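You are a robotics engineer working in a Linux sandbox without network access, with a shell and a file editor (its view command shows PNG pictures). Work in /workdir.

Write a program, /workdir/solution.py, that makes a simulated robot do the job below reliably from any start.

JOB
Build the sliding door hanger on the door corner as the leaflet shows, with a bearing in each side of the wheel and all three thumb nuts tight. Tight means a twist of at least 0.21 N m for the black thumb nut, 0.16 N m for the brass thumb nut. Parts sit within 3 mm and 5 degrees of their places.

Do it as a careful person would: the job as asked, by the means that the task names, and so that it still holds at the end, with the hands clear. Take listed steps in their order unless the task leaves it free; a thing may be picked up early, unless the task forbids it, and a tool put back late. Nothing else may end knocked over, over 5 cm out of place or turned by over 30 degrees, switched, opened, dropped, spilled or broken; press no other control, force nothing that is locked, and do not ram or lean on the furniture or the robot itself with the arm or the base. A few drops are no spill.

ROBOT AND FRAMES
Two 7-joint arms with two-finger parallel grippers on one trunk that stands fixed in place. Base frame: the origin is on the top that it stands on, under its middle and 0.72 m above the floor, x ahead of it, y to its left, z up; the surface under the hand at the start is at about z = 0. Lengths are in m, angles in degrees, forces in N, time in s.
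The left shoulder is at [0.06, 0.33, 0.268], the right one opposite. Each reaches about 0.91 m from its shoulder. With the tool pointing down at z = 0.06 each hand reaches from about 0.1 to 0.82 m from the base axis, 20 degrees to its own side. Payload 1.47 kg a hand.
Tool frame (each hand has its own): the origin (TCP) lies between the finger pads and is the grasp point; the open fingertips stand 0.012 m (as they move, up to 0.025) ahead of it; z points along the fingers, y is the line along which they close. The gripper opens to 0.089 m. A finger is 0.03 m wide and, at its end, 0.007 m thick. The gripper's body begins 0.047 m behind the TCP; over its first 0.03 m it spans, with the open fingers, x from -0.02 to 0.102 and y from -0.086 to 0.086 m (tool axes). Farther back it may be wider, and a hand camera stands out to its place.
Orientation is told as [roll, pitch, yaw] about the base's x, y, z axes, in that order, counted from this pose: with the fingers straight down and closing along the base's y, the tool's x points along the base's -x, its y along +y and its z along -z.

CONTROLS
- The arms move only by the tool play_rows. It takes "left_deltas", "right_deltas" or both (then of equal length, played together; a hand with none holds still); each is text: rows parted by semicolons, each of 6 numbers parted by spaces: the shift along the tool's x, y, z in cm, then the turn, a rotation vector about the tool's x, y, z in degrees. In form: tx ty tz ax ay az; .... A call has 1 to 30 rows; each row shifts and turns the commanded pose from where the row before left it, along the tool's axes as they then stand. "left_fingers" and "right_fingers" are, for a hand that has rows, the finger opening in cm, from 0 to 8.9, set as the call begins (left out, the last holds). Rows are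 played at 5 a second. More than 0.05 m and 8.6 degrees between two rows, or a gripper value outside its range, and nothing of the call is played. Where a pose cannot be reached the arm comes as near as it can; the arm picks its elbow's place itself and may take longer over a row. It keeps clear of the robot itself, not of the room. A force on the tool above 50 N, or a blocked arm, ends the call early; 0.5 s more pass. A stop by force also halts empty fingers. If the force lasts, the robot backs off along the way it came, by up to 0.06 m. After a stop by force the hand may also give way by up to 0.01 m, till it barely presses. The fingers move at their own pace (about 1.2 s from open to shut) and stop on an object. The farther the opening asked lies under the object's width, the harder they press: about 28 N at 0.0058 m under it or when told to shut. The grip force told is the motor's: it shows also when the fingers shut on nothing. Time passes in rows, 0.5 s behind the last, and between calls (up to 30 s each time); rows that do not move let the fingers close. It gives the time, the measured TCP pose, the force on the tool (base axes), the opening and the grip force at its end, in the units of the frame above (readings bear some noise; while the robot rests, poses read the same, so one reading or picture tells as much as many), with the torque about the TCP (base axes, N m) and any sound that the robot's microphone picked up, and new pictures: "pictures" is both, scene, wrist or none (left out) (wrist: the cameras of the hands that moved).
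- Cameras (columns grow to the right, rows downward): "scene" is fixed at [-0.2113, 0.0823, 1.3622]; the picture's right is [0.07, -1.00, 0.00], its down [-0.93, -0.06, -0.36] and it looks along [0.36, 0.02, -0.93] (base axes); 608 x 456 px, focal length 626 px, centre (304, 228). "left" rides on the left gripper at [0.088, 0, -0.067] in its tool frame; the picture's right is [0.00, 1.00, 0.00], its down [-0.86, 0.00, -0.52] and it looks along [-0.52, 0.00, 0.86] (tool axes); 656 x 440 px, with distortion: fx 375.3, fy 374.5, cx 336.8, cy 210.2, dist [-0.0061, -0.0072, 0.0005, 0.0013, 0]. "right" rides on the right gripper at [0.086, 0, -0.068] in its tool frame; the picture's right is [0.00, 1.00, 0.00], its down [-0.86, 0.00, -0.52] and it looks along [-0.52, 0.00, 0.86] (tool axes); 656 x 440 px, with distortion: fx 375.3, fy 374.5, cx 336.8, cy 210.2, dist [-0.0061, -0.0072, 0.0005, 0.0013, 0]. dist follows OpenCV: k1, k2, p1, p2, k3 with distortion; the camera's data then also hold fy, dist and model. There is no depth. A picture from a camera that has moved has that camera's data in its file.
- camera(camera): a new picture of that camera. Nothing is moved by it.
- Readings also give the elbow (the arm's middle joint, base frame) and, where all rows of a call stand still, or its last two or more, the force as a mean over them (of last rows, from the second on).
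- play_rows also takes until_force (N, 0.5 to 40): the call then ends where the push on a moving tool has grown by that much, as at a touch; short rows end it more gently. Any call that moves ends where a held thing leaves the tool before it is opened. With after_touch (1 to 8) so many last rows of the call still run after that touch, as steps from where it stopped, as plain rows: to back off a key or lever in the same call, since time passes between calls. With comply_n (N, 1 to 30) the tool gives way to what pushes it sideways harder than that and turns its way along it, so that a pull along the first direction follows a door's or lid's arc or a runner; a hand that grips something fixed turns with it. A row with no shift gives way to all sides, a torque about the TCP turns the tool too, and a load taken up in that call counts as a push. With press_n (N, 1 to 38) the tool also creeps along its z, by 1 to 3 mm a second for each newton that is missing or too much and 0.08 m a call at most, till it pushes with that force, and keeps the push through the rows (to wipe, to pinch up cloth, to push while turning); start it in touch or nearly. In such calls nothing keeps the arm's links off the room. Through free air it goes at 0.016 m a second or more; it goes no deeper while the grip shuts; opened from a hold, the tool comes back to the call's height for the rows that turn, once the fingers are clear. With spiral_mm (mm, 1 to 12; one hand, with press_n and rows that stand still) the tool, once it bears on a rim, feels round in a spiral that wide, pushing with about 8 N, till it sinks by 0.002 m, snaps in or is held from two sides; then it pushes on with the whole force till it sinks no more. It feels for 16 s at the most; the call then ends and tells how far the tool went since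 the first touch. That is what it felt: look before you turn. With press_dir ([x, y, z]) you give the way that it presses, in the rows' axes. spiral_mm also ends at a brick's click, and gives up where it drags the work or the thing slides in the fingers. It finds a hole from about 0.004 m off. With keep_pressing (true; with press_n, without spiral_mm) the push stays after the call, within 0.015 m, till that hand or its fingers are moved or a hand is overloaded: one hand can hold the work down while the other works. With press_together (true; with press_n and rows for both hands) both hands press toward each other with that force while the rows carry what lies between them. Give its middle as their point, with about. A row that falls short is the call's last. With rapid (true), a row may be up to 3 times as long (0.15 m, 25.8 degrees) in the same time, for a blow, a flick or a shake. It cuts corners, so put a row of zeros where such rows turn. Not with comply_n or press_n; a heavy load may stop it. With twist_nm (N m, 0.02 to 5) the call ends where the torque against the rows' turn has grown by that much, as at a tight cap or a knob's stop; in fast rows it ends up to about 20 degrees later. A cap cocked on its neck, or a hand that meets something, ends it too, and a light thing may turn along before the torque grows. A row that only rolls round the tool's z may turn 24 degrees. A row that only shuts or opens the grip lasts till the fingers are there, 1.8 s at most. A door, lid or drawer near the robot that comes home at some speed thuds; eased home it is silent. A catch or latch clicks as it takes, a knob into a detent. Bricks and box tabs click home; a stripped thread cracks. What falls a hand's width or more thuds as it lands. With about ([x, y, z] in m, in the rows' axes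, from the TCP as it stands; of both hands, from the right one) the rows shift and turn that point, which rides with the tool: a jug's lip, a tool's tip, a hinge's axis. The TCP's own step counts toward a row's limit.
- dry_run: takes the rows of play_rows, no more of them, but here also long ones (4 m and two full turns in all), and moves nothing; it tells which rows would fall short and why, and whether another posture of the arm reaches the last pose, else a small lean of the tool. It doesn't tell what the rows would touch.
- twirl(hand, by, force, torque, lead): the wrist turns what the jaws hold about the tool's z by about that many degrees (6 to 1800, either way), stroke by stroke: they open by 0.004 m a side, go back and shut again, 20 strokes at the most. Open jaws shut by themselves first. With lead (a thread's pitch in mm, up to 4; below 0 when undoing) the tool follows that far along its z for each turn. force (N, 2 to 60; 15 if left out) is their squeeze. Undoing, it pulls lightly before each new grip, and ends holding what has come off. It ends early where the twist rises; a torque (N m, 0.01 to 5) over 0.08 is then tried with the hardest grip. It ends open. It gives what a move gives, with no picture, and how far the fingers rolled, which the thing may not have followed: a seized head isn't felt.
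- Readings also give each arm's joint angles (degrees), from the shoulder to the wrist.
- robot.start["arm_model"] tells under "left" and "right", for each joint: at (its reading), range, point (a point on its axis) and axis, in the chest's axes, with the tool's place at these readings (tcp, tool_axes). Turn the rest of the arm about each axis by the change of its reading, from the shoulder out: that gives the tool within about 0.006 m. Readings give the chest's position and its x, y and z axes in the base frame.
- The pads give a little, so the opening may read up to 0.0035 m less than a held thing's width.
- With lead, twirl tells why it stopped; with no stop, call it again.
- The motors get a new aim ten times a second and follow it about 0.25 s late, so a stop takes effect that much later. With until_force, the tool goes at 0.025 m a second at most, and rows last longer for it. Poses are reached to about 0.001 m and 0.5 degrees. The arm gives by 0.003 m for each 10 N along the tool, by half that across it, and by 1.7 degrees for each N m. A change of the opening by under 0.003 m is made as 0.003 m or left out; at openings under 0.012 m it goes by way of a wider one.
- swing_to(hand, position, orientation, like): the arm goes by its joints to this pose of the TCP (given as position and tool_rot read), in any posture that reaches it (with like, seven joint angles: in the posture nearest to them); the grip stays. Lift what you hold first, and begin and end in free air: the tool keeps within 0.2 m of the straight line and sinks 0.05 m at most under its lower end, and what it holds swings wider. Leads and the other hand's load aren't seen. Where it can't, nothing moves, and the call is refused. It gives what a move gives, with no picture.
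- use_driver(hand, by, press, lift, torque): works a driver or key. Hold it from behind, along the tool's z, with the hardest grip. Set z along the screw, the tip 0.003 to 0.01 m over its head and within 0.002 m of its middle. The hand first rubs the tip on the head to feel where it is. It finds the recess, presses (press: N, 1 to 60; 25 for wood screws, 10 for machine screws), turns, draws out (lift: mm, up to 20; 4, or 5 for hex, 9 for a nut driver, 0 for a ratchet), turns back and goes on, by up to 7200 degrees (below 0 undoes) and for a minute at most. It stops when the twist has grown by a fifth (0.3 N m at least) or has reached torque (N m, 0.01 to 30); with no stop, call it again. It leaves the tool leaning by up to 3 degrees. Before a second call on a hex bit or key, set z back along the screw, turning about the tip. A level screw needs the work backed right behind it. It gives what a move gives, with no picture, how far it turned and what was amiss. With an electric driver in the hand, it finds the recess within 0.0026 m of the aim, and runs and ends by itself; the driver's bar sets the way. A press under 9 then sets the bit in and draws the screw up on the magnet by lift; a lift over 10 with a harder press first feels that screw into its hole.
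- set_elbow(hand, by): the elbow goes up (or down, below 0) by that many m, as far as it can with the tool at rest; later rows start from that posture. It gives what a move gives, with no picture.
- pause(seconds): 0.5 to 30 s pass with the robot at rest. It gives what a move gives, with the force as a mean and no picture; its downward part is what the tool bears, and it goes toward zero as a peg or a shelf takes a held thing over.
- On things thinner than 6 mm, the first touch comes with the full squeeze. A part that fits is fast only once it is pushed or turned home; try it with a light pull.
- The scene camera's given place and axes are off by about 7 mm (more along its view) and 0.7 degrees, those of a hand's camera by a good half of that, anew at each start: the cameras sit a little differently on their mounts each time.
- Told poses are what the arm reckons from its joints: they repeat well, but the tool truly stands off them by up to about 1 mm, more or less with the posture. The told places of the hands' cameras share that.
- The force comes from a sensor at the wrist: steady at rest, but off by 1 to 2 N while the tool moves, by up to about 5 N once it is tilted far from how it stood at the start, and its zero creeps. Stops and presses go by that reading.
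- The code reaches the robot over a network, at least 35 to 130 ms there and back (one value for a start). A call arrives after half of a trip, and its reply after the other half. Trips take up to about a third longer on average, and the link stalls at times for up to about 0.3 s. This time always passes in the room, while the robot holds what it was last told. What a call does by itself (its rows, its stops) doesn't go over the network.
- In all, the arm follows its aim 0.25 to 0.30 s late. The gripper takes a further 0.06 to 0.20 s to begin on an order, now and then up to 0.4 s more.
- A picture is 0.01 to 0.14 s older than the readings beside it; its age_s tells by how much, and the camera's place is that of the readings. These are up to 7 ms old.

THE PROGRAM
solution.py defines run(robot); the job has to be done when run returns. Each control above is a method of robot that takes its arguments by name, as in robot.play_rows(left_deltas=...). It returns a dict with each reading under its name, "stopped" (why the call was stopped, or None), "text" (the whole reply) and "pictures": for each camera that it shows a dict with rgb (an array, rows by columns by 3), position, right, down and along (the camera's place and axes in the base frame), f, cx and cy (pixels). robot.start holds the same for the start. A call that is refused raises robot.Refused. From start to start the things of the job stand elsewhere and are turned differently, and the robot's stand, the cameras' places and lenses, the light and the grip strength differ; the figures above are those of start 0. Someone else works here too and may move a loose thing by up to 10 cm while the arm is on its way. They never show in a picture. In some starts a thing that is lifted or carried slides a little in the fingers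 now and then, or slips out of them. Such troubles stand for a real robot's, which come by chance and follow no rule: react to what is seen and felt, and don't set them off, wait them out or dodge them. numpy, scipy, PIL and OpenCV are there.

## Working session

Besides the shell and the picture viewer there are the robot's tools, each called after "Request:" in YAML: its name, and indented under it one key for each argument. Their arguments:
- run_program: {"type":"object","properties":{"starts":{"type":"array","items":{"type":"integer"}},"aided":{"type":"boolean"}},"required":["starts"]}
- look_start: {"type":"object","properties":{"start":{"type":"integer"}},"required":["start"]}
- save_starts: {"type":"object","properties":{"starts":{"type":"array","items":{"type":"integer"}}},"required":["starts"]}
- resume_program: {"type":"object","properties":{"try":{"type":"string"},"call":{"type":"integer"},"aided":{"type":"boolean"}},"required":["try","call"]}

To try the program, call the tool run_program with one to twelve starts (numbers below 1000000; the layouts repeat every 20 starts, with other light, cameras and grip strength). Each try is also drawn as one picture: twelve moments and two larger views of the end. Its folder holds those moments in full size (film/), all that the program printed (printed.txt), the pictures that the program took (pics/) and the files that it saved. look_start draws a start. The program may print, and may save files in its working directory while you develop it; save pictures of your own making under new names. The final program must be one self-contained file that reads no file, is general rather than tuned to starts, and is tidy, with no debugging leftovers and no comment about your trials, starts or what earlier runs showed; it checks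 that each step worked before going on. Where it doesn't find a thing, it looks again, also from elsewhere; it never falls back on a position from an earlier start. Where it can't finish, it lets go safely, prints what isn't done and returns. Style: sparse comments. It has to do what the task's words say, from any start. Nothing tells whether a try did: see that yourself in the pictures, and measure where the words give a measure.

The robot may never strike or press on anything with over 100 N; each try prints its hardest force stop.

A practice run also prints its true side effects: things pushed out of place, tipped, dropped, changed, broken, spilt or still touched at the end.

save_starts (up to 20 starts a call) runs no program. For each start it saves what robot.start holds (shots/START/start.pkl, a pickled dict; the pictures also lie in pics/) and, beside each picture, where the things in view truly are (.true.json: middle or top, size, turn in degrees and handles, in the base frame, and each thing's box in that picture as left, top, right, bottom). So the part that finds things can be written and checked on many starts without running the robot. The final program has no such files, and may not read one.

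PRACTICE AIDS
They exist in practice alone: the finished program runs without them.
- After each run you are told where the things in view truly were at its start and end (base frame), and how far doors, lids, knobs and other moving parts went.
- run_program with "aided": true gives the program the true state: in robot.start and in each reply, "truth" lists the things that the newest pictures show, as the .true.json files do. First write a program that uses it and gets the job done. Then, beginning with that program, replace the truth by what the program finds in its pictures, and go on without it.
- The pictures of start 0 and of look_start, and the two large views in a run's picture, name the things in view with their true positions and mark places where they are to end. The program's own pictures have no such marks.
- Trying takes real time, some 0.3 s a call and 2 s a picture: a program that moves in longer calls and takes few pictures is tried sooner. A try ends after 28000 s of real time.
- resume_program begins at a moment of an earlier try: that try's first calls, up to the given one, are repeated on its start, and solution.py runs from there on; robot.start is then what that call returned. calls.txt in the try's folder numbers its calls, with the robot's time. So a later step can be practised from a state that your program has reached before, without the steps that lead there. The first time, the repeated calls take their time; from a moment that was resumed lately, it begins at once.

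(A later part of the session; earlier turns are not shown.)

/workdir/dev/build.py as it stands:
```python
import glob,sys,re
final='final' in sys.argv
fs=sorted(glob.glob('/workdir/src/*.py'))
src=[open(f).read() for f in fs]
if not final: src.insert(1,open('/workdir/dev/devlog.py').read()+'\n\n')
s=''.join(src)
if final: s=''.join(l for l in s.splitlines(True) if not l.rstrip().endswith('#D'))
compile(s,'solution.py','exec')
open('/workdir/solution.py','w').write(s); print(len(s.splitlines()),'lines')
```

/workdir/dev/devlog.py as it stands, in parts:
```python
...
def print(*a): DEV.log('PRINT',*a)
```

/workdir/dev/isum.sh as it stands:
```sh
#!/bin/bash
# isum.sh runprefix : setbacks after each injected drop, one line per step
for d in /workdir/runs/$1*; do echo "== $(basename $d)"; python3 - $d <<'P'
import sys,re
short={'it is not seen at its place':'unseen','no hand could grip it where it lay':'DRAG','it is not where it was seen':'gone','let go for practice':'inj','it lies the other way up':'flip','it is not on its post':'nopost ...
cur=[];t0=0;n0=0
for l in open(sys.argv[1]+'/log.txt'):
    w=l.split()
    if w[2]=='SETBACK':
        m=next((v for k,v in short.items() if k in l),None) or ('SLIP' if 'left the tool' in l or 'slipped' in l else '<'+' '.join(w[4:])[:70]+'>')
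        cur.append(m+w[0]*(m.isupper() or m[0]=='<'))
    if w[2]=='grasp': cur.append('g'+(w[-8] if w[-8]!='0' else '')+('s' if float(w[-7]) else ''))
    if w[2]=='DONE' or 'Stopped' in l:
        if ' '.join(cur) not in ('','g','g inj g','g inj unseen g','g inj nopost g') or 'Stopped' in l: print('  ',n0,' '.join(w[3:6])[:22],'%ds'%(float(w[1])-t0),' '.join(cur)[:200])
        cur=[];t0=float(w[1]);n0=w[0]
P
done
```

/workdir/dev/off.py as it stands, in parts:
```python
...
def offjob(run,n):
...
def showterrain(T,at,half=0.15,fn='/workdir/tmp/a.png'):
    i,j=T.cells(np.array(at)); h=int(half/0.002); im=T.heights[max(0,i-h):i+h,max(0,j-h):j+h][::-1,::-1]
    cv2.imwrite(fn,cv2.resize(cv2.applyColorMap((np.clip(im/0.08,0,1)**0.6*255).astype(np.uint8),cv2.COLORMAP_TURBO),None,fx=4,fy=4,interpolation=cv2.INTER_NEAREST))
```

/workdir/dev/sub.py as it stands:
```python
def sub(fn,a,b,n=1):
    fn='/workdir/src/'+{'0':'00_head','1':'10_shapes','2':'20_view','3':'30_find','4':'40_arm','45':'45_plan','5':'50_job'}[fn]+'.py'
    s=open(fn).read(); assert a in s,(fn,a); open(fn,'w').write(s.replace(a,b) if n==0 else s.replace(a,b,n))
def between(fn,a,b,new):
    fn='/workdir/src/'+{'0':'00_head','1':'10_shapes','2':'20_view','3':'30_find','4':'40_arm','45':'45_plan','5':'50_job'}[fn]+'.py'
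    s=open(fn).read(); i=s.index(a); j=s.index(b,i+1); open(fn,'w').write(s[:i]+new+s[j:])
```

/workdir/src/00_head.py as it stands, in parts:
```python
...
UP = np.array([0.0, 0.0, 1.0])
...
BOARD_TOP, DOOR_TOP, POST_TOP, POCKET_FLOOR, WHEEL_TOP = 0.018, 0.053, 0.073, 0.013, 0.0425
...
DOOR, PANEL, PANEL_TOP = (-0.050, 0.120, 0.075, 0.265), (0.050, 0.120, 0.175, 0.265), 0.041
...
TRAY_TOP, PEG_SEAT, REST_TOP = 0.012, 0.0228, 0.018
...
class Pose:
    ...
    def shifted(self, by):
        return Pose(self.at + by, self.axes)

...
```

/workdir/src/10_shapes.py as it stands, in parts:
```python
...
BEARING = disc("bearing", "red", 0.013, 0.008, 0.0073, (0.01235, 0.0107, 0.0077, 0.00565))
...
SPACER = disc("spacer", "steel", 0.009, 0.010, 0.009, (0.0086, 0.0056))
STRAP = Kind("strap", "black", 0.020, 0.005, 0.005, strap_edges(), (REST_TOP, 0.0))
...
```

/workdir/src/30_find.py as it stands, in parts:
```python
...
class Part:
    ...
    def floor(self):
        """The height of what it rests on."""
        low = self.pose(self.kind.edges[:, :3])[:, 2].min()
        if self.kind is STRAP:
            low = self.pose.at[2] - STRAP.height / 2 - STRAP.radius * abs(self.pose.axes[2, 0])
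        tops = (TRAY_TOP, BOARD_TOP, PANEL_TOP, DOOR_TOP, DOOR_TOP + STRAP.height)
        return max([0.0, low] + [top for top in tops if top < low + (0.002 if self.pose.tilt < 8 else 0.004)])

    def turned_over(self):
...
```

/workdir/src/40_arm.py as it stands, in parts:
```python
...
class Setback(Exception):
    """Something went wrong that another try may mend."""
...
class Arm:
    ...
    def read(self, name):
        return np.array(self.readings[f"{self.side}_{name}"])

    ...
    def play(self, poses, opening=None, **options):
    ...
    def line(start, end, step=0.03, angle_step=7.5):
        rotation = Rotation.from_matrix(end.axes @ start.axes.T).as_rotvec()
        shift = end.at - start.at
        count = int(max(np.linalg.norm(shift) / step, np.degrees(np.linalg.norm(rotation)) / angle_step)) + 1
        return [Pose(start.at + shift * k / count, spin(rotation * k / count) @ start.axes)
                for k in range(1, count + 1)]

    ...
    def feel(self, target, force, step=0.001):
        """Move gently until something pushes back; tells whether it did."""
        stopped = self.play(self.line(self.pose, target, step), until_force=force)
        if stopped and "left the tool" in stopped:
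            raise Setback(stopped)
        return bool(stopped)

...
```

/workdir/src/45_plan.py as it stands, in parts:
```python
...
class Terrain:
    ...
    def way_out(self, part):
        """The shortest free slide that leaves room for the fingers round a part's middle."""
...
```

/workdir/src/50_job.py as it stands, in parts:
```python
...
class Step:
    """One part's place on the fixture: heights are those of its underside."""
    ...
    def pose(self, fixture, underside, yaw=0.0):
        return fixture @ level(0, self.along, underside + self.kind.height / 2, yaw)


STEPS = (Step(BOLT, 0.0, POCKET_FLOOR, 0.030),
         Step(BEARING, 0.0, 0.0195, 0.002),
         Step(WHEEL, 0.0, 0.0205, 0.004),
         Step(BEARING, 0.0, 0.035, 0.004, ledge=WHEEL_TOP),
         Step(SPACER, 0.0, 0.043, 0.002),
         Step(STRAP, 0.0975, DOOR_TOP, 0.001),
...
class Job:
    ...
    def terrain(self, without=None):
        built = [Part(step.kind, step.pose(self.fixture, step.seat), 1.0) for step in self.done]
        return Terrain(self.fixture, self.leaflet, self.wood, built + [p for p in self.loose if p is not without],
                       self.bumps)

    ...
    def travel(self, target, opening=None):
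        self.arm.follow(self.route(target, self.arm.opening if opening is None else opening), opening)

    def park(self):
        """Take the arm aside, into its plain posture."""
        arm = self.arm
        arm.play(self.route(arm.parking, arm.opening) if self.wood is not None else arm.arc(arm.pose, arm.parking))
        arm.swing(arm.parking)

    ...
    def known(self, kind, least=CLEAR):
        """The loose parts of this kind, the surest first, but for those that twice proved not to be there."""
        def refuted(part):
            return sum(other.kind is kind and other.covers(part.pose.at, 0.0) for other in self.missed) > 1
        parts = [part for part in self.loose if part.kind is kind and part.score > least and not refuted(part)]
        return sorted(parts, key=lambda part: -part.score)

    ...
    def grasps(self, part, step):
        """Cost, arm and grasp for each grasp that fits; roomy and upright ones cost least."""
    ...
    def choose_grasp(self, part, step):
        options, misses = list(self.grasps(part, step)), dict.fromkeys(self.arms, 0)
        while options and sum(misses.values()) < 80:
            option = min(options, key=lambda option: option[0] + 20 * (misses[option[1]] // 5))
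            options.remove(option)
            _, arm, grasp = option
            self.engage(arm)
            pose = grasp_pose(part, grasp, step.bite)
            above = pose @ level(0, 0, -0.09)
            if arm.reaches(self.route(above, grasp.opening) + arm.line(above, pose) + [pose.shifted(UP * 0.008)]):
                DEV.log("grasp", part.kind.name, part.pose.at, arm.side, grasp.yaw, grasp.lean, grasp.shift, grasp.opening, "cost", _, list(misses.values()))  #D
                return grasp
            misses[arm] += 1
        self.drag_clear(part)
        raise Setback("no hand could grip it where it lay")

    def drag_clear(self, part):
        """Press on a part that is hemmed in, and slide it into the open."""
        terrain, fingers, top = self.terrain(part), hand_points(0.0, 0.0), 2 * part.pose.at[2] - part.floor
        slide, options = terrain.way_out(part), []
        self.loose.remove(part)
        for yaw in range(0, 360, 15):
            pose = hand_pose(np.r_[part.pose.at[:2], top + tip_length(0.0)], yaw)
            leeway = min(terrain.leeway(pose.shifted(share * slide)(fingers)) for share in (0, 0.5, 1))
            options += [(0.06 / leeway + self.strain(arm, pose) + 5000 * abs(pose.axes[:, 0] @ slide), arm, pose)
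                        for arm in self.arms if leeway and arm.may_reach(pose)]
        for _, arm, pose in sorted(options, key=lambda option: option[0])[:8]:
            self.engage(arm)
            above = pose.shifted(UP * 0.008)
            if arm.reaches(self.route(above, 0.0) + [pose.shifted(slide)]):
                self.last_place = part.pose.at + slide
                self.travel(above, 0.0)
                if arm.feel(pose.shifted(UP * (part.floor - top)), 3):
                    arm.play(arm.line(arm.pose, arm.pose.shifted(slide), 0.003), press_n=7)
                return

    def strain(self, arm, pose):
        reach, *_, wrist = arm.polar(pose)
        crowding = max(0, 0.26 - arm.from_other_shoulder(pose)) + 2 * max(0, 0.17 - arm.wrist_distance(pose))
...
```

```bash
cd /workdir; cat > tmp/e.py <<'E'
exec(open('/workdir/dev/sub.py').read())
sub('3','''        tops = (TRAY_TOP, BOARD_TOP, PANEL_TOP, DOOR_TOP, DOOR_TOP + STRAP.height)
        return max([0.0, low] + [top for top in tops if top < low + (0.002 if self.pose.tilt < 8 else 0.004)])
''','''        tops = (0.0, TRAY_TOP, BOARD_TOP, PANEL_TOP, DOOR_TOP, DOOR_TOP + STRAP.height)
        top = max(top for top in tops if top < max(0.0, low) + (0.002 if self.pose.tilt < 8 else 0.004))
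        return top if low < top + 0.0015 else low
''')
sub('5','Step(BEARING, 0.0, 0.035, 0.004, ledge','Step(BEARING, 0.0, 0.035, 0.003, ledge')
sub('5','''        self.drag_clear(part)
        raise Setback("no hand could grip it where it lay")
''','''        if not self.drag_clear(part):
            part.score *= 0.85
        self.park()
        raise Setback("no hand could grip it where it lay")
''')
sub('5','''        """Press on a part that is hemmed in, and slide it into the open."""''','''        """Press on a part that is hemmed in and slide it into the open; tells whether a hand could get at it."""''')
sub('5','''        slide, options = terrain.way_out(part), []
        self.loose.remove(part)
''','''        slide, options = terrain.way_out(part), []
''')
sub('5','''                self.travel(above, 0.0)
                if arm.feel(pose.shifted(UP * (part.floor - top)), 3):
                    arm.play(arm.line(arm.pose, arm.pose.shifted(slide), 0.003), press_n=7)
                return
''','''                self.travel(above, 0.0)
                self.loose.remove(part)
                if arm.feel(pose.shifted(UP * (part.floor - top)), 3):
                    arm.play(arm.line(arm.pose, arm.pose.shifted(slide), 0.003), press_n=7)
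                return True
        return False
''')
sub('5','''        if not self.drag_clear(part):
            part.score *= 0.85
        self.park()
''','''        if not self.drag_clear(part):
            part.score *= 0.85
            self.park()
''')
E
python tmp/e.py; python dev/build.py
```

```text
1757 lines
```

Request:
run_program:
  starts: [190,191,192,193,194,195,196,197,198,199,202,204]

```text
start 190: the program ran to its end; ended at 1081 s after 357 calls; force stops 0; side effects: none; picture: runs/034_start190/film.png
truly, at the start (base frame, m): axle bolt middle [0.491, -0.027, 0.03], turned 66.0 degrees; ball bearing middle [0.418, -0.338, 0.004], turned -121.0 degrees; ball bearing middle [0.13, -0.406, 0.004], turned 33.0 degrees; grooved wheel middle [0.302, -0.384, 0.011], turned -90.0 degrees; steel spacer middle [0.327, -0.55, 0.005], turned -32.0 degrees; hanger strap middle [0.203, -0.192, 0.021], turned -86.0 degrees; black washer middle [0.307, 0.254, 0.024], turned -89.0 degrees; black washer middle [0.308, 0.195, 0.024], turned -89.0 degrees; brass washer middle [0.31, 0.135, 0.024], turned -89.0 degrees; black thumb nut middle [0.553, 0.193, 0.006], turned 50.0 degrees; black thumb nut middle [0.19, 0.069, 0.006], turned -123.0 degrees; brass thumb nut middle [0.367, 0.206, 0.018], turned -125.0 degrees; washer board middle [0.348, 0.195, 0.014], turned -89.0 degrees; strap rest middle [0.203, -0.192, 0.009], turned -86.0 degrees; leaflet middle [0.64, -0.067, 0.133], turned -96.0 degrees; tape measure middle [0.68, 0.35, 0.033], turned -101.0 degrees
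truly, at the end (base frame, m): axle bolt middle [0.35, -0.225, 0.044], turned -94.0 degrees; ball bearing middle [0.35, -0.225, 0.038], turned -125.0 degrees; grooved wheel middle [0.35, -0.225, 0.031], turned -79.0 degrees; hanger strap middle [0.35, -0.128, 0.056], turned -90.0 degrees; black washer middle [0.35, -0.11, 0.059], turned -75.0 degrees; black washer middle [0.351, -0.03, 0.059], turned -58.0 degrees; brass washer middle [0.35, -0.225, 0.06], turned -149.0 degrees; black thumb nut middle [0.35, -0.11, 0.067], turned -53.0 degrees; black thumb nut middle [0.35, -0.03, 0.067], turned -78.0 degrees; brass thumb nut middle [0.35, -0.225, 0.067], turned -109.0 degrees; spring clamp middle [0.702, -0.589, 0.012], turned -83.0 degrees; tape measure middle [0.68, 0.35, 0.033], turned -101.0 degrees; washer board middle [0.348, 0.195, 0.014], turned -89.0 degrees

start 191: the program ran to its end; ended at 1198 s after 440 calls; force stops 0; side effects: none; picture: runs/034_start191/film.png
truly, at the start (base frame, m): axle bolt middle [0.344, -0.276, 0.03], turned -129.0 degrees; ball bearing middle [0.291, -0.191, 0.004], turned 175.0 degrees; ball bearing middle [0.314, -0.328, 0.004], turned -118.0 degrees; grooved wheel middle [0.411, -0.269, 0.011], turned -102.0 degrees; steel spacer middle [0.139, -0.16, 0.005], turned 156.0 degrees; hanger strap middle [0.196, 0.125, 0.021], turned -81.0 degrees; black washer middle [0.315, 0.388, 0.024], turned -91.0 degrees; black washer middle [0.314, 0.328, 0.024], turned -91.0 degrees; brass washer middle [0.313, 0.268, 0.024], turned -91.0 degrees; black thumb nut middle [0.48, 0.392, 0.006], turned 103.0 degrees; black thumb nut middle [0.233, 0.385, 0.006], turned -32.0 degrees; brass thumb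 nut middle [0.363, 0.295, 0.018], turned -80.0 degrees; washer board middle [0.354, 0.328, 0.014], turned -91.0 degrees; leaflet middle [0.638, 0.147, 0.133], turned -95.0 degrees; strap rest middle [0.196, 0.124, 0.009], turned -81.0 degrees
truly, at the end (base frame, m): axle bolt middle [0.35, -0.075, 0.044], turned -154.0 degrees; ball bearing middle [0.35, -0.075, 0.038], turned -122.0 degrees; grooved wheel middle [0.35, -0.075, 0.031], turned -105.0 degrees; hanger strap middle [0.35, 0.022, 0.056], turned -90.0 degrees; black washer middle [0.35, 0.12, 0.059], turned -107.0 degrees; black washer middle [0.35, 0.041, 0.059], turned -91.0 degrees; brass washer middle [0.35, -0.075, 0.06], turned -85.0 degrees; black thumb nut middle [0.35, 0.04, 0.067], turned 60.0 degrees; black thumb nut middle [0.35, 0.12, 0.067], turned 72.0 degrees; brass thumb nut middle [0.35, -0.075, 0.067], turned -84.0 degrees; washer board middle [0.354, 0.328, 0.014], turned -91.0 degrees; tape measure middle [0.68, 0.5, 0.033], turned -101.0 degrees; spring clamp middle [0.702, -0.439, 0.012], turned -83.0 degrees

start 192: the program ran to its end; ended at 1092 s after 366 calls; force stops 0; side effects: none; picture: runs/034_start192/film.png
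truly, at the start (base frame, m): axle bolt middle [0.212, -0.355, 0.03], turned -74.0 degrees; ball bearing middle [0.382, -0.184, 0.004], turned 142.0 degrees; ball bearing middle [0.374, -0.257, 0.004], turned 13.0 degrees; grooved wheel middle [0.17, -0.168, 0.011], turned -161.0 degrees; steel spacer middle [0.245, -0.159, 0.005], turned -39.0 degrees; hanger strap middle [0.111, 0.068, 0.021], turned -97.0 degrees; black washer middle [0.307, 0.427, 0.024], turned -91.0 degrees; black washer middle [0.306, 0.367, 0.024], turned -91.0 degrees; brass washer middle [0.304, 0.307, 0.024], turned -91.0 degrees; black thumb nut middle [0.464, 0.243, 0.006], turned 120.0 degrees; black thumb nut middle [0.273, 0.516, 0.006], turned -162.0 degrees; brass thumb nut middle [0.102, 0.232, 0.006], turned 73.0 degrees; leaflet middle [0.572, -0.028, 0.133], turned -87.0 degrees; washer board middle [0.346, 0.366, 0.014], turned -91.0 degrees; tape measure middle [0.63, 0.55, 0.033], turned -101.0 degrees
truly, at the end (base frame, m): axle bolt middle [0.3, -0.025, 0.044], turned -34.0 degrees; ball bearing middle [0.3, -0.025, 0.038], turned 124.0 degrees; grooved wheel middle [0.3, -0.025, 0.031], turned -89.0 degrees; steel spacer middle [0.3, -0.025, 0.047], turned -72.0 degrees; hanger strap middle [0.299, 0.073, 0.056], turned -90.0 degrees; black washer middle [0.301, 0.17, 0.059], turned -120.0 degrees; black washer middle [0.3, 0.09, 0.059], turned -110.0 degrees; brass washer middle [0.3, -0.025, 0.06], turned -91.0 degrees; black thumb nut middle [0.3, 0.09, 0.067], turned 30.0 degrees; black thumb nut middle [0.3, 0.17, 0.067], turned 139.0 degrees; brass thumb nut middle [0.3, -0.025, 0.067], turned 128.0 degrees; washer board middle [0.346, 0.366, 0.014], turned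 -91.0 degrees; tape measure middle [0.63, 0.55, 0.033], turned -101.0 degrees; spring clamp middle [0.652, -0.388, 0.012], turned -83.0 degrees; louver slat middle [0.33, -0.885, 0.031], turned -90.0 degrees; louver slat middle [0.33, -0.925, 0.031], turned -90.0 degrees

start 193: the program ran to its end; ended at 1122 s after 363 calls; force stops 0; side effects: none; picture: runs/034_start193/film.png
truly, at the start (base frame, m): axle bolt middle [0.21, -0.277, 0.03], turned -120.0 degrees; ball bearing middle [0.292, -0.44, 0.004], turned -48.0 degrees; ball bearing middle [0.473, -0.232, 0.004], turned 165.0 degrees; grooved wheel middle [0.388, -0.296, 0.011], turned -7.0 degrees; steel spacer middle [0.297, -0.302, 0.005], turned -111.0 degrees; hanger strap middle [0.219, -0.068, 0.021], turned -93.0 degrees; black washer middle [0.293, 0.357, 0.024], turned -93.0 degrees; black washer middle [0.29, 0.298, 0.024], turned -93.0 degrees; brass washer middle [0.287, 0.238, 0.024], turned -93.0 degrees; black thumb nut middle [0.485, 0.313, 0.006], turned -81.0 degrees; black thumb nut middle [0.176, 0.17, 0.006], turned -63.0 degrees; brass thumb nut middle [0.154, 0.236, 0.006], turned 133.0 degrees; washer board middle [0.33, 0.296, 0.014], turned -93.0 degrees; leaflet middle [0.625, 0.037, 0.133], turned -86.0 degrees; strap rest middle [0.219, -0.068, 0.009], turned -93.0 degrees; tape measure middle [0.68, 0.45, 0.033], turned -101.0 degrees
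truly, at the end (base frame, m): axle bolt middle [0.35, -0.125, 0.044], turned -94.0 degrees; ball bearing middle [0.35, -0.125, 0.038], turned 171.0 degrees; grooved wheel middle [0.35, -0.125, 0.031], turned -10.0 degrees; hanger strap middle [0.35, -0.027, 0.056], turned -90.0 degrees; black washer middle [0.35, -0.01, 0.059], turned -109.0 degrees; black washer middle [0.351, 0.07, 0.059], turned -91.0 degrees; brass washer middle [0.35, -0.125, 0.06], turned -80.0 degrees; black thumb nut middle [0.35, -0.01, 0.067], turned -93.0 degrees; black thumb nut middle [0.35, 0.07, 0.067], turned -152.0 degrees; brass thumb nut middle [0.35, -0.125, 0.067], turned 150.0 degrees; washer board middle [0.33, 0.296, 0.014], turned -93.0 degrees; tape measure middle [0.68, 0.45, 0.033], turned -101.0 degrees; spring clamp middle [0.702, -0.489, 0.012], turned -83.0 degrees

start 194: the program ran to its end; ended at 1185 s after 431 calls; force stops 0; side effects: none; picture: runs/034_start194/film.png
truly, at the start (base frame, m): axle bolt middle [0.264, -0.252, 0.03], turned 140.0 degrees; ball bearing middle [0.255, -0.308, 0.004], turned -144.0 degrees; ball bearing middle [0.482, -0.302, 0.004], turned 117.0 degrees; grooved wheel middle [0.148, -0.26, 0.011], turned 157.0 degrees; steel spacer middle [0.338, -0.314, 0.005], turned -45.0 degrees; hanger strap middle [0.166, 0.012, 0.021], turned -97.0 degrees; black washer middle [0.26, 0.34, 0.024], turned -90.0 degrees; black washer middle [0.26, 0.28, 0.024], turned -90.0 degrees; brass washer middle [0.26, 0.22, 0.024], turned -90.0 degrees; black thumb nut middle [0.288, 0.46, 0.006], turned -103.0 degrees; black thumb nut middle [0.413, 0.275, 0.006], turned -63.0 degrees; leaflet middle [0.568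, 0.069, 0.133], turned -92.0 degrees; washer board middle [0.3, 0.28, 0.014], turned -90.0 degrees; strap rest middle [0.166, 0.011, 0.009], turned -97.0 degrees; tape measure middle [0.63, 0.45, 0.033], turned -101.0 degrees
truly, at the end (base frame, m): axle bolt middle [0.3, -0.125, 0.044], turned -154.0 degrees; ball bearing middle [0.3, -0.125, 0.038], turned 113.0 degrees; grooved wheel middle [0.3, -0.125, 0.031], turned -177.0 degrees; hanger strap middle [0.3, -0.028, 0.056], turned -90.0 degrees; black washer middle [0.3, -0.01, 0.059], turned -154.0 degrees; black washer middle [0.3, 0.07, 0.059], turned -152.0 degrees; brass washer middle [0.3, -0.125, 0.06], turned -61.0 degrees; black thumb nut middle [0.3, 0.07, 0.067], turned -148.0 degrees; black thumb nut middle [0.3, -0.01, 0.067], turned 13.0 degrees; brass thumb nut middle [0.3, -0.125, 0.067], turned 165.0 degrees; spring clamp middle [0.652, -0.488, 0.012], turned -83.0 degrees; washer board middle [0.3, 0.28, 0.014], turned -90.0 degrees

start 195: the program ran to its end; ended at 1511 s after 597 calls; force stops 0; side effects: none; picture: runs/034_start195/film.png
truly, at the start (base frame, m): axle bolt middle [0.388, -0.326, 0.03], turned 162.0 degrees; ball bearing middle [0.436, -0.364, 0.004], turned 174.0 degrees; ball bearing middle [0.279, -0.229, 0.004], turned 42.0 degrees; grooved wheel middle [0.341, -0.411, 0.011], turned 137.0 degrees; steel spacer middle [0.365, -0.24, 0.005], turned 50.0 degrees; hanger strap middle [0.168, 0.019, 0.021], turned -79.0 degrees; black washer middle [0.303, 0.369, 0.024], turned -95.0 degrees; black washer middle [0.299, 0.31, 0.024], turned -95.0 degrees; brass washer middle [0.294, 0.25, 0.024], turned -95.0 degrees; black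 thumb nut middle [0.36, 0.27, 0.018], turned 152.0 degrees; black thumb nut middle [0.505, 0.366, 0.006], turned 130.0 degrees; brass thumb nut middle [0.169, 0.26, 0.006], turned -49.0 degrees; leaflet middle [0.611, 0.095, 0.133], turned -80.0 degrees; washer board middle [0.338, 0.306, 0.014], turned -95.0 degrees; strap rest middle [0.168, 0.018, 0.009], turned -79.0 degrees
truly, at the end (base frame, m): axle bolt middle [0.35, -0.125, 0.044], turned 146.0 degrees; ball bearing middle [0.35, -0.125, 0.038], turned 81.0 degrees; grooved wheel middle [0.35, -0.125, 0.031], turned 163.0 degrees; hanger strap middle [0.35, -0.027, 0.056], turned -90.0 degrees; black washer middle [0.35, -0.01, 0.059], turned -109.0 degrees; black washer middle [0.35, 0.07, 0.059], turned -95.0 degrees; brass washer middle [0.35, -0.125, 0.06], turned -80.0 degrees; black thumb nut middle [0.35, -0.01, 0.067], turned 140.0 degrees; black thumb nut middle [0.35, 0.07, 0.067], turned 24.0 degrees; brass thumb nut middle [0.35, -0.125, 0.067], turned 177.0 degrees; washer board middle [0.338, 0.306, 0.014], turned -95.0 degrees; spring clamp middle [0.702, -0.488, 0.012], turned -83.0 degrees

start 196: the program ran to its end; ended at 1186 s after 411 calls; force stops 0; side effects: none; picture: runs/034_start196/film.png
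truly, at the start (base frame, m): axle bolt middle [0.309, -0.229, 0.03], turned -73.0 degrees; ball bearing middle [0.203, -0.223, 0.004], turned 2.0 degrees; ball bearing middle [0.227, -0.325, 0.004], turned 83.0 degrees; grooved wheel middle [0.364, -0.306, 0.011], turned -104.0 degrees; steel spacer middle [0.402, -0.453, 0.005], turned 81.0 degrees; hanger strap middle [0.136, -0.001, 0.021], turned -90.0 degrees; black washer middle [0.286, 0.345, 0.024], turned -93.0 degrees; black washer middle [0.283, 0.285, 0.024], turned -93.0 degrees; brass washer middle [0.28, 0.226, 0.024], turned -93.0 degrees; black thumb nut middle [0.192, 0.19, 0.006], turned 7.0 degrees; black thumb nut middle [0.506, 0.268, 0.006], turned 150.0 degrees; brass thumb nut middle [0.342, 0.335, 0.018], turned 69.0 degrees; leaflet middle [0.622, -0.082, 0.133], turned -89.0 degrees; washer board middle [0.323, 0.283, 0.014], turned -93.0 degrees; strap rest middle [0.136, -0.001, 0.009], turned -90.0 degrees
truly, at the end (base frame, m): axle bolt middle [0.3, -0.125, 0.044], turned -94.0 degrees; ball bearing middle [0.3, -0.125, 0.038], turned 77.0 degrees; grooved wheel middle [0.3, -0.125, 0.031], turned -107.0 degrees; hanger strap middle [0.3, -0.028, 0.056], turned -90.0 degrees; black washer middle [0.299, -0.01, 0.059], turned -93.0 degrees; black washer middle [0.299, 0.07, 0.059], turned -91.0 degrees; brass washer middle [0.3, -0.125, 0.06], turned -63.0 degrees; black thumb nut middle [0.3, -0.01, 0.067], turned 28.0 degrees; black thumb nut middle [0.3, 0.07, 0.067], turned 140.0 degrees; brass thumb nut middle [0.3, -0.125, 0.067], turned 66.0 degrees; tape measure middle [0.63, 0.45, 0.033], turned -101.0 degrees; spring clamp middle [0.652, -0.488, 0.012], turned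 -83.0 degrees; washer board middle [0.323, 0.283, 0.014], turned -93.0 degrees

start 197: the program ran to its end; ended at 410 s after 222 calls; force stops 0; side effects: none; picture: runs/034_start197/film.png
truly, at the start (base frame, m): axle bolt middle [0.39, -0.448, 0.03], turned 140.0 degrees; ball bearing middle [0.182, -0.38, 0.004], turned -122.0 degrees; ball bearing middle [0.494, -0.294, 0.004], turned -148.0 degrees; grooved wheel middle [0.394, -0.324, 0.011], turned 122.0 degrees; steel spacer middle [0.538, -0.204, 0.005], turned -91.0 degrees; hanger strap middle [0.273, -0.158, 0.021], turned -85.0 degrees; black washer middle [0.322, 0.327, 0.024], turned -79.0 degrees; black washer middle [0.334, 0.268, 0.024], turned -79.0 degrees; brass washer middle [0.345, 0.209, 0.024], turned -79.0 degrees; black thumb nut middle [0.182, 0.121, 0.006], turned -149.0 degrees; black thumb nut middle [0.572, 0.116, 0.006], turned -8.0 degrees; brass thumb nut middle [0.389, 0.246, 0.018], turned 61.0 degrees; leaflet middle [0.669, -0.152, 0.133], turned -91.0 degrees; washer board middle [0.373, 0.275, 0.014], turned -79.0 degrees; strap rest middle [0.273, -0.159, 0.009], turned -85.0 degrees
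truly, at the end (base frame, m): axle bolt middle [0.4, -0.175, 0.044], turned 150.0 degrees; ball bearing middle [0.4, -0.175, 0.039], turned -111.0 degrees; ball bearing middle [0.4, -0.175, 0.024], turned 152.0 degrees; grooved wheel middle [0.401, -0.175, 0.031], turned 122.0 degrees; steel spacer middle [0.538, -0.204, 0.005], turned -91.0 degrees; hanger strap middle [0.273, -0.158, 0.021], turned -85.0 degrees; black washer middle [0.322, 0.327, 0.024], turned -79.0 degrees; black washer middle [0.334, 0.268, 0.024], turned -79.0 degrees; brass washer middle [0.345, 0.209, 0.024], turned -79.0 degrees; black thumb nut middle [0.182, 0.121, 0.006], turned -149.0 degrees; black thumb nut middle [0.572, 0.116, 0.006], turned -8.0 degrees; brass thumb nut middle [0.389, 0.246, 0.018], turned 61.0 degrees; washer board middle [0.373, 0.275, 0.014], turned -79.0 degrees; spring clamp middle [0.752, -0.538, 0.012], turned -83.0 degrees; tape measure middle [0.73, 0.4, 0.033], turned -101.0 degrees

start 198: the program ran to its end; ended at 1117 s after 354 calls; force stops 0; side effects: none; picture: runs/034_start198/film.png
truly, at the start (base frame, m): axle bolt middle [0.368, -0.338, 0.03], turned -106.0 degrees; ball bearing middle [0.409, -0.424, 0.004], turned 163.0 degrees; ball bearing middle [0.464, -0.498, 0.004], turned 61.0 degrees; grooved wheel middle [0.293, -0.331, 0.011], turned -133.0 degrees; steel spacer middle [0.168, -0.375, 0.005], turned -116.0 degrees; hanger strap middle [0.176, -0.211, 0.021], turned -82.0 degrees; black washer middle [0.257, 0.258, 0.024], turned -63.0 degrees; black washer middle [0.284, 0.205, 0.024], turned -63.0 degrees; brass washer middle [0.311, 0.151, 0.024], turned -63.0 degrees; black thumb nut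 middle [0.299, 0.311, 0.018], turned 74.0 degrees; black thumb nut middle [0.534, 0.166, 0.006], turned 127.0 degrees; brass thumb nut middle [0.4, 0.076, 0.006], turned -176.0 degrees; leaflet middle [0.602, -0.238, 0.133], turned -102.0 degrees; strap rest middle [0.176, -0.211, 0.009], turned -82.0 degrees; washer board middle [0.32, 0.223, 0.014], turned -63.0 degrees
truly, at the end (base frame, m): axle bolt middle [0.35, -0.225, 0.044], turned -94.0 degrees; ball bearing middle [0.35, -0.225, 0.038], turned 148.0 degrees; grooved wheel middle [0.35, -0.225, 0.031], turned -62.0 degrees; hanger strap middle [0.35, -0.127, 0.056], turned -90.0 degrees; black washer middle [0.35, -0.029, 0.059], turned -124.0 degrees; black washer middle [0.35, -0.11, 0.059], turned -33.0 degrees; brass washer middle [0.35, -0.225, 0.06], turned -32.0 degrees; black thumb nut middle [0.35, -0.03, 0.067], turned 60.0 degrees; black thumb nut middle [0.35, -0.11, 0.067], turned 128.0 degrees; brass thumb nut middle [0.35, -0.225, 0.067], turned 99.0 degrees; leaflet middle [0.602, -0.238, 0.133], turned -102.0 degrees; washer board middle [0.32, 0.223, 0.014], turned -63.0 degrees

start 199: the program ran to its end; ended at 1123 s after 361 calls; force stops 0; side effects: none; picture: runs/034_start199/film.png
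truly, at the start (base frame, m): axle bolt middle [0.337, -0.339, 0.03], turned 113.0 degrees; ball bearing middle [0.289, -0.392, 0.004], turned -112.0 degrees; ball bearing middle [0.273, -0.241, 0.004], turned 6.0 degrees; grooved wheel middle [0.599, -0.262, 0.011], turned 90.0 degrees; steel spacer middle [0.366, -0.185, 0.005], turned 41.0 degrees; hanger strap middle [0.223, 0.027, 0.021], turned -87.0 degrees; black washer middle [0.336, 0.389, 0.024], turned -90.0 degrees; black washer middle [0.335, 0.329, 0.024], turned -90.0 degrees; brass washer middle [0.335, 0.269, 0.024], turned -90.0 degrees; black thumb nut middle [0.176, 0.326, 0.006], turned 103.0 degrees; black thumb nut middle [0.574, 0.02, 0.006], turned 121.0 degrees; brass thumb nut middle [0.516, 0.478, 0.006], turned 162.0 degrees; washer board middle [0.375, 0.329, 0.014], turned -90.0 degrees; strap rest middle [0.223, 0.027, 0.009], turned -87.0 degrees; leaflet middle [0.714, 0.056, 0.133], turned -90.0 degrees
truly, at the end (base frame, m): axle bolt middle [0.4, -0.075, 0.044], turned 146.0 degrees; grooved wheel middle [0.4, -0.075, 0.031], turned 87.0 degrees; hanger strap middle [0.399, 0.023, 0.056], turned -90.0 degrees; black washer middle [0.4, 0.12, 0.059], turned -107.0 degrees; black washer middle [0.4, 0.04, 0.059], turned -104.0 degrees; brass washer middle [0.4, -0.075, 0.06], turned -91.0 degrees; black thumb nut middle [0.4, 0.04, 0.067], turned 90.0 degrees; black thumb nut middle [0.4, 0.12, 0.067], turned -104.0 degrees; brass thumb nut middle [0.4, -0.075, 0.067], turned 126.0 degrees; washer board middle [0.375, 0.329, 0.014], turned -90.0 degrees; tape measure middle [0.73, 0.5, 0.033], turned -101.0 degrees

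start 202: the program ran to its end; ended at 1240 s after 430 calls; force stops 0; side effects: none; picture: runs/034_start202/film.png
truly, at the start (base frame, m): axle bolt middle [0.302, -0.16, 0.03], turned 146.0 degrees; ball bearing middle [0.331, -0.086, 0.004], turned 89.0 degrees; ball bearing middle [0.409, -0.238, 0.004], turned -163.0 degrees; grooved wheel middle [0.048, -0.166, 0.011], turned -153.0 degrees; hanger strap middle [0.128, 0.083, 0.021], turned -94.0 degrees; black washer middle [0.307, 0.519, 0.024], turned -93.0 degrees; black washer middle [0.304, 0.459, 0.024], turned -93.0 degrees; brass washer middle [0.301, 0.4, 0.024], turned -93.0 degrees; black thumb nut middle [0.431, 0.517, 0.012], turned 35.0 degrees; black thumb nut middle [0.136, 0.463, 0.006], turned 45.0 degrees; brass thumb nut middle [0.407, 0.375, 0.018], turned -58.0 degrees; washer board middle [0.344, 0.458, 0.014], turned -93.0 degrees; leaflet middle [0.59, 0.09, 0.133], turned -82.0 degrees; tape measure middle [0.63, 0.6, 0.033], turned -101.0 degrees; strap rest middle [0.128, 0.083, 0.009], turned -94.0 degrees
truly, at the end (base frame, m): axle bolt middle [0.3, 0.025, 0.044], turned 147.0 degrees; ball bearing middle [0.3, 0.025, 0.038], turned -162.0 degrees; grooved wheel middle [0.3, 0.025, 0.031], turned 175.0 degrees; steel spacer middle [0.3, 0.025, 0.047], turned -95.0 degrees; hanger strap middle [0.301, 0.122, 0.056], turned -90.0 degrees; black washer middle [0.3, 0.22, 0.059], turned -139.0 degrees; black washer middle [0.3, 0.14, 0.059], turned -123.0 degrees; brass washer middle [0.3, 0.025, 0.06], turned -121.0 degrees; black thumb nut middle [0.3, 0.22, 0.067], turned -168.0 degrees; black thumb nut middle [0.3, 0.14, 0.067], turned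 -28.0 degrees; brass thumb nut middle [0.3, 0.025, 0.067], turned -74.0 degrees; washer board middle [0.344, 0.457, 0.014], turned -93.0 degrees; tape measure middle [0.63, 0.6, 0.033], turned -101.0 degrees; spring clamp middle [0.651, -0.764, 0.012], turned -98.0 degrees; spring clamp middle [0.652, -0.339, 0.012], turned -83.0 degrees

start 204: the program ran to its end; ended at 920 s after 487 calls; force stops 0; side effects: none; picture: runs/034_start204/film.png
truly, at the start (base frame, m): axle bolt middle [0.279, -0.452, 0.03], turned -23.0 degrees; ball bearing middle [0.57, 0.049, 0.004], turned 121.0 degrees; ball bearing middle [0.43, -0.223, 0.004], turned -73.0 degrees; grooved wheel middle [0.238, -0.111, 0.011], turned 66.0 degrees; steel spacer middle [0.374, -0.368, 0.005], turned 77.0 degrees; hanger strap middle [0.219, 0.078, 0.021], turned -58.0 degrees; black washer middle [0.363, 0.411, 0.024], turned -93.0 degrees; black washer middle [0.36, 0.351, 0.024], turned -93.0 degrees; brass washer middle [0.357, 0.291, 0.024], turned -93.0 degrees; black thumb nut middle [0.295, 0.475, 0.006], turned 166.0 degrees; black thumb nut middle [0.186, 0.337, 0.006], turned -22.0 degrees; brass thumb nut middle [0.26, 0.289, 0.006], turned 9.0 degrees; washer board middle [0.4, 0.349, 0.014], turned -93.0 degrees; strap rest middle [0.219, 0.077, 0.009], turned -58.0 degrees
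truly, at the end (base frame, m): axle bolt middle [0.4, -0.075, 0.044], turned 30.0 degrees; grooved wheel middle [0.401, -0.075, 0.031], turned 20.0 degrees; hanger strap middle [0.4, 0.023, 0.056], turned -90.0 degrees; black washer middle [0.415, 0.151, 0.058], turned -38.0 degrees; black washer middle [0.4, 0.04, 0.06], turned -94.0 degrees; brass washer middle [0.401, -0.075, 0.06], turned -91.0 degrees; black thumb nut middle [0.295, 0.475, 0.006], turned 166.0 degrees; black thumb nut middle [0.186, 0.337, 0.006], turned -22.0 degrees; brass thumb nut middle [0.26, 0.289, 0.006], turned 9.0 degrees; washer board middle [0.4, 0.349, 0.014], turned -93.0 degrees; tape measure middle [0.73, 0.5, 0.033], turned -101.0 degrees
```

```bash
cd /workdir; sed -i "s/        if ' '.join(cur) not in .*or 'Stopped' in l:/        if re.sub(r'g[0-9.-]*s?','g',' '.join(cur)) not in ('','g','g g','g inj g','g inj unseen g','g inj nopost g') or 'Stopped' in l or float(w[1])-t0>330:/" dev/isum.sh; dev/isum.sh 034
```

```text
== 034_start190
== 034_start191
   262 10 black thumb 230s g200s SLIP274 g200
   311 11 black thumb 316s g220s g163.8 g210
== 034_start192
== 034_start193
== 034_start194
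== 034_start195
   87 2 bearing real 121s g180 SLIP98 unseen g170
   177 4 bearing real 145s DRAG182 g89.7s g190
   416 12 brass thumb 464s g150s g120 SLIP444 g60 flip g60 SLIP471 g354.3 MET520 DRAG552 DRAG563 g140
== 034_start196
   182 5 spacer real 54s g160 gone g160
   289 10 black thumb 250s g260 SLIP302 g140
   340 11 black thumb 228s g170 SLIP351 g170
== 034_start197
   165 Stopped: the spacer 110s DRAG167 DRAG169 DRAG171 DRAG179 DRAG181 DRAG183 DRAG185 DRAG193 DRAG195 DRAG197 DRAG199 DRAG207 DRAG209 DRAG211 DRAG213 DRAG221
== 034_start198
   89 2 bearing real 50s g60 SLIP104
== 034_start199
   110 3 wheel real 60s g190 gone g190
== 034_start202
   299 11 black thumb 353s g-1.8s
== 034_start204
   209 8 black washer 86s g190 SLIP220 unseen g180
   256 Stopped: no black 413s g70 gone g70 gone
```

```bash
cd /workdir; grep -E " stock|leaflet|survey" runs/034_start197/log.txt | cut -c1-330 | head -6; awk '$1>=165 && $1<=172' runs/034_start197/log.txt | cut -c1-150 | head -8; cat > tmp/w.py <<'E'
exec(open('/workdir/dev/off.py').read())
run='034_start197'
job=offjob(run,4)
p=job.known(SPACER)[0]; T=job.terrain(p)
print(p.pose.at,p.score,len(list(job.grasps(p,STEPS[4]))),T.way_out(p)*1e3)
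showterrain(T,p.pose.at,0.2)
E
python tmp/w.py
```

```text
50 66 stock [('brass thumb nut', [0.389, 0.246, 0.018], 0, 0.82), ('black thumb nut', [0.182, 0.122, 0.006], 0, 0.81), ('strap', [0.272, -0.158, 0.02], 1, 0.76), ('black thumb nut', [0.573, 0.117, 0.006], 0, 0.76), ('brass washer', [0.346, 0.209, 0.025], 0, 0.75), ('wheel', [0.393, -0.324, 0.011], 0, 0.73), ('bearing', [0.493, -
68 118 survey right fixture [0.3994 -0.1750 0.0000] -0.01 eye [0.0033 -0.0019 -0.0058] zoom 0.0022 bias [-0.0004 -0.0003 0.0000] support 0.6561
68 118 survey left fixture [0.4002 -0.1745 0.0000] 0.04 eye [0.0037 -0.0013 0.0016] zoom -0.0018 bias [0.0006 -0.0000 0.0000] support 0.7304
68 118 leaflet [0.5727 -0.1518 0.0000] -0.2493
177 317 stock [('spacer', [0.537, -0.204, 0.005], 0, 0.85)]
191 344 stock [('spacer', [0.537, -0.204, 0.005], 0, 0.84)]
165 298 seated bearing v165 score 0.55 moved [0.3, 0.0, 0.2] tilt 0.0 
165 298 DONE 4 bearing real 478
166 302  cmd r play_rows {'right_deltas': 13} [0.3881 -0.5601 0.2503] [-0.1, -0.1, 145.0] F [0.2, 0.2, 0.0] o 0.0355 0.1000 j [-19, -14, -15, 128, -4,
167 303  cmd r swing_to {'position': 1, 'orientation': 1, 'like': 1} [0.3870 -0.5599 0.2502] [-0.1, -0.1, 145.0] F [0.3, 0.0, 0.2] o 0.0355 0.0000 j [
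167 303 PRINT spacer: no hand could grip it where it lay
167 303 SETBACK spacer no hand could grip it where it lay
168 305  cmd r play_rows {'right_deltas': 3} [0.3878 -0.5590 0.2504] [-0.1, -0.1, 145.1] F [0.2, 0.0, 0.2] o 0.0355 0.1000 j [-33, -14, -2, 128, 0, 66
169 306  cmd r swing_to {'position': 1, 'orientation': 1, 'like': 1} [0.3869 -0.5600 0.2503] [-0.1, -0.1, 145.0] F [0.1, 0.1, 0.2] o 0.0355 0.1000 j [
[ 0.54 -0.2   0.  ] 0.6430758160288624 0 [ -31.06 -115.91    0.  ]
```

View /workdir/tmp/a.png

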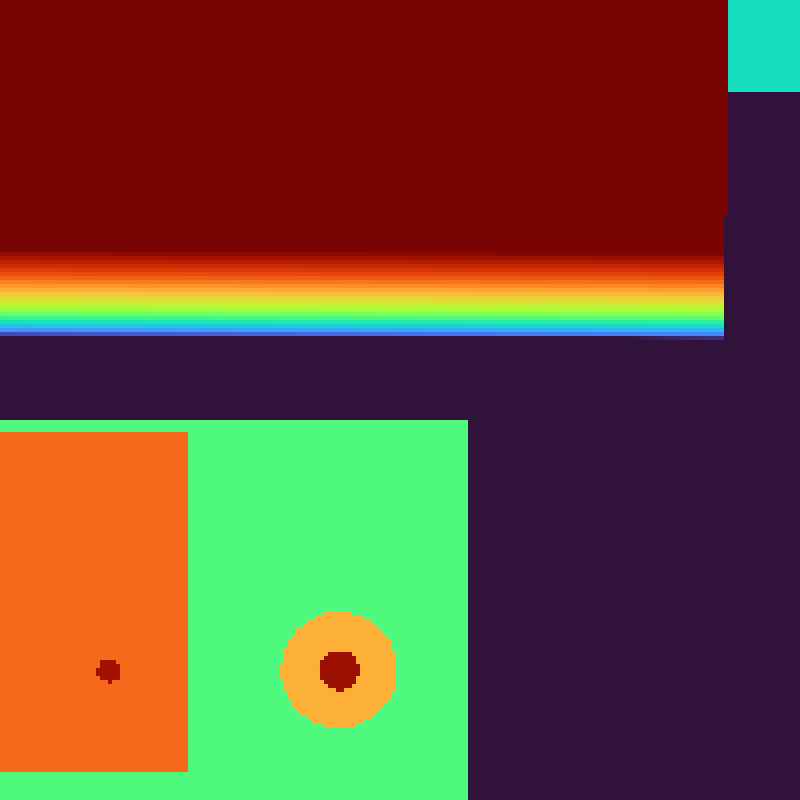

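```bash
cd /workdir; grep -h "grasp spacer" runs/027_start157/log.txt runs/021_start157/log.txt runs/0*_start117/log.txt | cut -c1-150; grep -h "leaflet" runs/027_start157/log.txt runs/021_start157/log.txt | cut -c1-100
```

```text
166 283 grasp spacer [0.5386 -0.2045 0.0051] right 340 0 -0.0090 0.0320 cost 96.6 [0, 0]
218 420 grasp spacer [0.5386 -0.2045 0.0051] left 350 -15 0.0320 cost 211.5 [0, 0]
236 462 grasp spacer [0.5387 -0.2045 0.0049] left 350 -15 0.0320 cost 181.5 [0, 0]
254 502 grasp spacer [0.5387 -0.2044 0.0052] left 350 -15 0.0250 cost 191.5 [0, 0]
272 540 grasp spacer [0.5388 -0.2043 0.0050] left 350 -15 0.0320 cost 181.5 [0, 0]
290 579 grasp spacer [0.5389 -0.2045 0.0050] left 350 -15 0.0320 cost 151.5 [0, 0]
308 618 grasp spacer [0.5387 -0.2045 0.0056] left 350 -15 0.0250 cost 161.5 [0, 0]
326 656 grasp spacer [0.5387 -0.2045 0.0053] left 350 -15 0.0250 cost 191.5 [0, 0]
344 694 grasp spacer [0.5388 -0.2045 0.0053] left 350 -15 0.0250 cost 191.5 [0, 0]
362 733 grasp spacer [0.5388 -0.2045 0.0051] left 350 -15 0.0320 cost 181.5 [0, 0]
69 112 leaflet [0.5744 -0.1519 0.0000] 0.0410
69 110 leaflet [0.5742 -0.1521 0.0000] 0.0038grep: runs/0*_start117/log.txt: No such file or directory
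```

```bash
cd /workdir; python - <<'E'
import pickle,glob
s=pickle.load(open(sorted(glob.glob('shots/*/start.pkl'))[0],'rb'))
m=s['arm_model']['right']
print([j['range'] for j in (m['joints'] if 'joints' in m else m)] if not isinstance(m,dict) or 'joints' in m else {k:(v if k=='range' else '') for k,v in m.items()})
E
grep -h " dry " runs/03*/log.txt runs/027*/log.txt | awk '{w=$10; gsub(/\]/,"",w); if (w+0>315 || w+0<45) print w, ($0 ~ /fall short/ ? "short" : "ok")}' | sort -n | uniq | tr '\n' ';' | cut -c1-900; echo; awk '$1>=256' runs/034_start204/log.txt | grep -v " cmd" | cut -c1-260 | head -24
```

```text
{'at': '', 'range': [[-175.0, 175.0], [-116.0, 118.0], [-175.0, 175.0], [-3.0, 181.0], [-175.0, 175.0], [-95.0, 178.0], [-175.0, 175.0]], 'point': '', 'axis': '', 'slides': '', 'tcp': '', 'tool_axes': ''}
38.6 ok;316.7 ok;321.2 ok;323.0 ok;324.9 ok;325.0 ok;325.9 ok;331.3 ok;332.1 ok;

256 476 seated black washer v256 score 0.55 moved [0.0, -0.8, -0.5] tilt 0.0 
256 476 DONE 8 black washer real 712
257 476 dry left [0.4176 0.1588 0.0864] [0.0000 0.0000 95.6] every row is in reach
257 476 grasp black washer [0.4145 0.1504 0.0553] left 70 0 -0.0090 0.0397 cost 43.8 [0, 0]
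259 481 confirm black washer v259 score 0.48 moved [0.2, 0.6, -0.0] tilt 0.0 
261 483 confirm black washer v261 score 0.39 moved [0.0, 0.5, 0.0] tilt 0.0 
261 483 PRINT black washer: it is not where it was seen
261 483 SETBACK black washer it is not where it was seen
268 490 stock [('brass thumb nut', [0.259, 0.288, 0.006], 0, 0.65), ('black thumb nut', [0.186, 0.336, 0.006], 0, 0.59), ('black washer', [0.414, 0.15, 0.056], 0, 0.55), ('axle bolt', [0.425, -0.073, 0.048], 0, 0.34)]
269 490 dry left [0.4175 0.1587 0.0864] [0.0000 0.0000 95.6] every row is in reach
269 490 grasp black washer [0.4145 0.1503 0.0558] left 70 0 -0.0090 0.0397 cost 43.8 [0, 0]
271 502 confirm black washer v271 score 0.48 moved [0.1, 0.9, -0.0] tilt 0.0 
273 503 confirm black washer v273 score 0.42 moved [0.3, -0.1, 0.0] tilt 0.0 
273 503 PRINT black washer: it is not where it was seen
273 503 SETBACK black washer it is not where it was seen
280 511 stock [('brass thumb nut', [0.259, 0.288, 0.006], 0, 0.72), ('black thumb nut', [0.186, 0.336, 0.006], 0, 0.57), ('black washer', [0.414, 0.15, 0.056], 0, 0.57), ('axle bolt', [0.425, -0.067, 0.049], 0, 0.41)]
281 511 dry left [0.3927 0.2176 0.1600] [0.0000 0.0000 306.9] every row is in reach
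284 517 dry left [0.4461 0.2136 0.1600] [0.0000 0.0000 260.0] every row is in reach
287 520 dry left [0.4811 0.1730 0.1600] [0.0000 0.0000 218.7] every row is in reach
290 524 dry left [0.4771 0.1196 0.1600] [0.0000 0.0000 180.0] every row is in reach
293 527 dry left [0.4365 0.0847 0.1600] [0.0000 0.0000 141.3] every row is in reach
296 530 dry left [0.3831 0.0886 0.1600] [0.0000 0.0000 100.0] every row is in reach
299 533 dry left [0.3481 0.1292 0.1600] [0.0000 0.0000 53.1] every row is in reach
301 536 stock [('black washer', [0.415, 0.15, 0.059], 16, 0.76), ('brass thumb nut', [0.259, 0.288, 0.006], 0, 0.76), ('black thumb nut', [0.186, 0.336, 0.006], 0, 0.75), ('spacer', [0.401, -0.091, 0.047], 0, 0.37), ('black washer', [0.432, -0.046, 0.057], 88,
```

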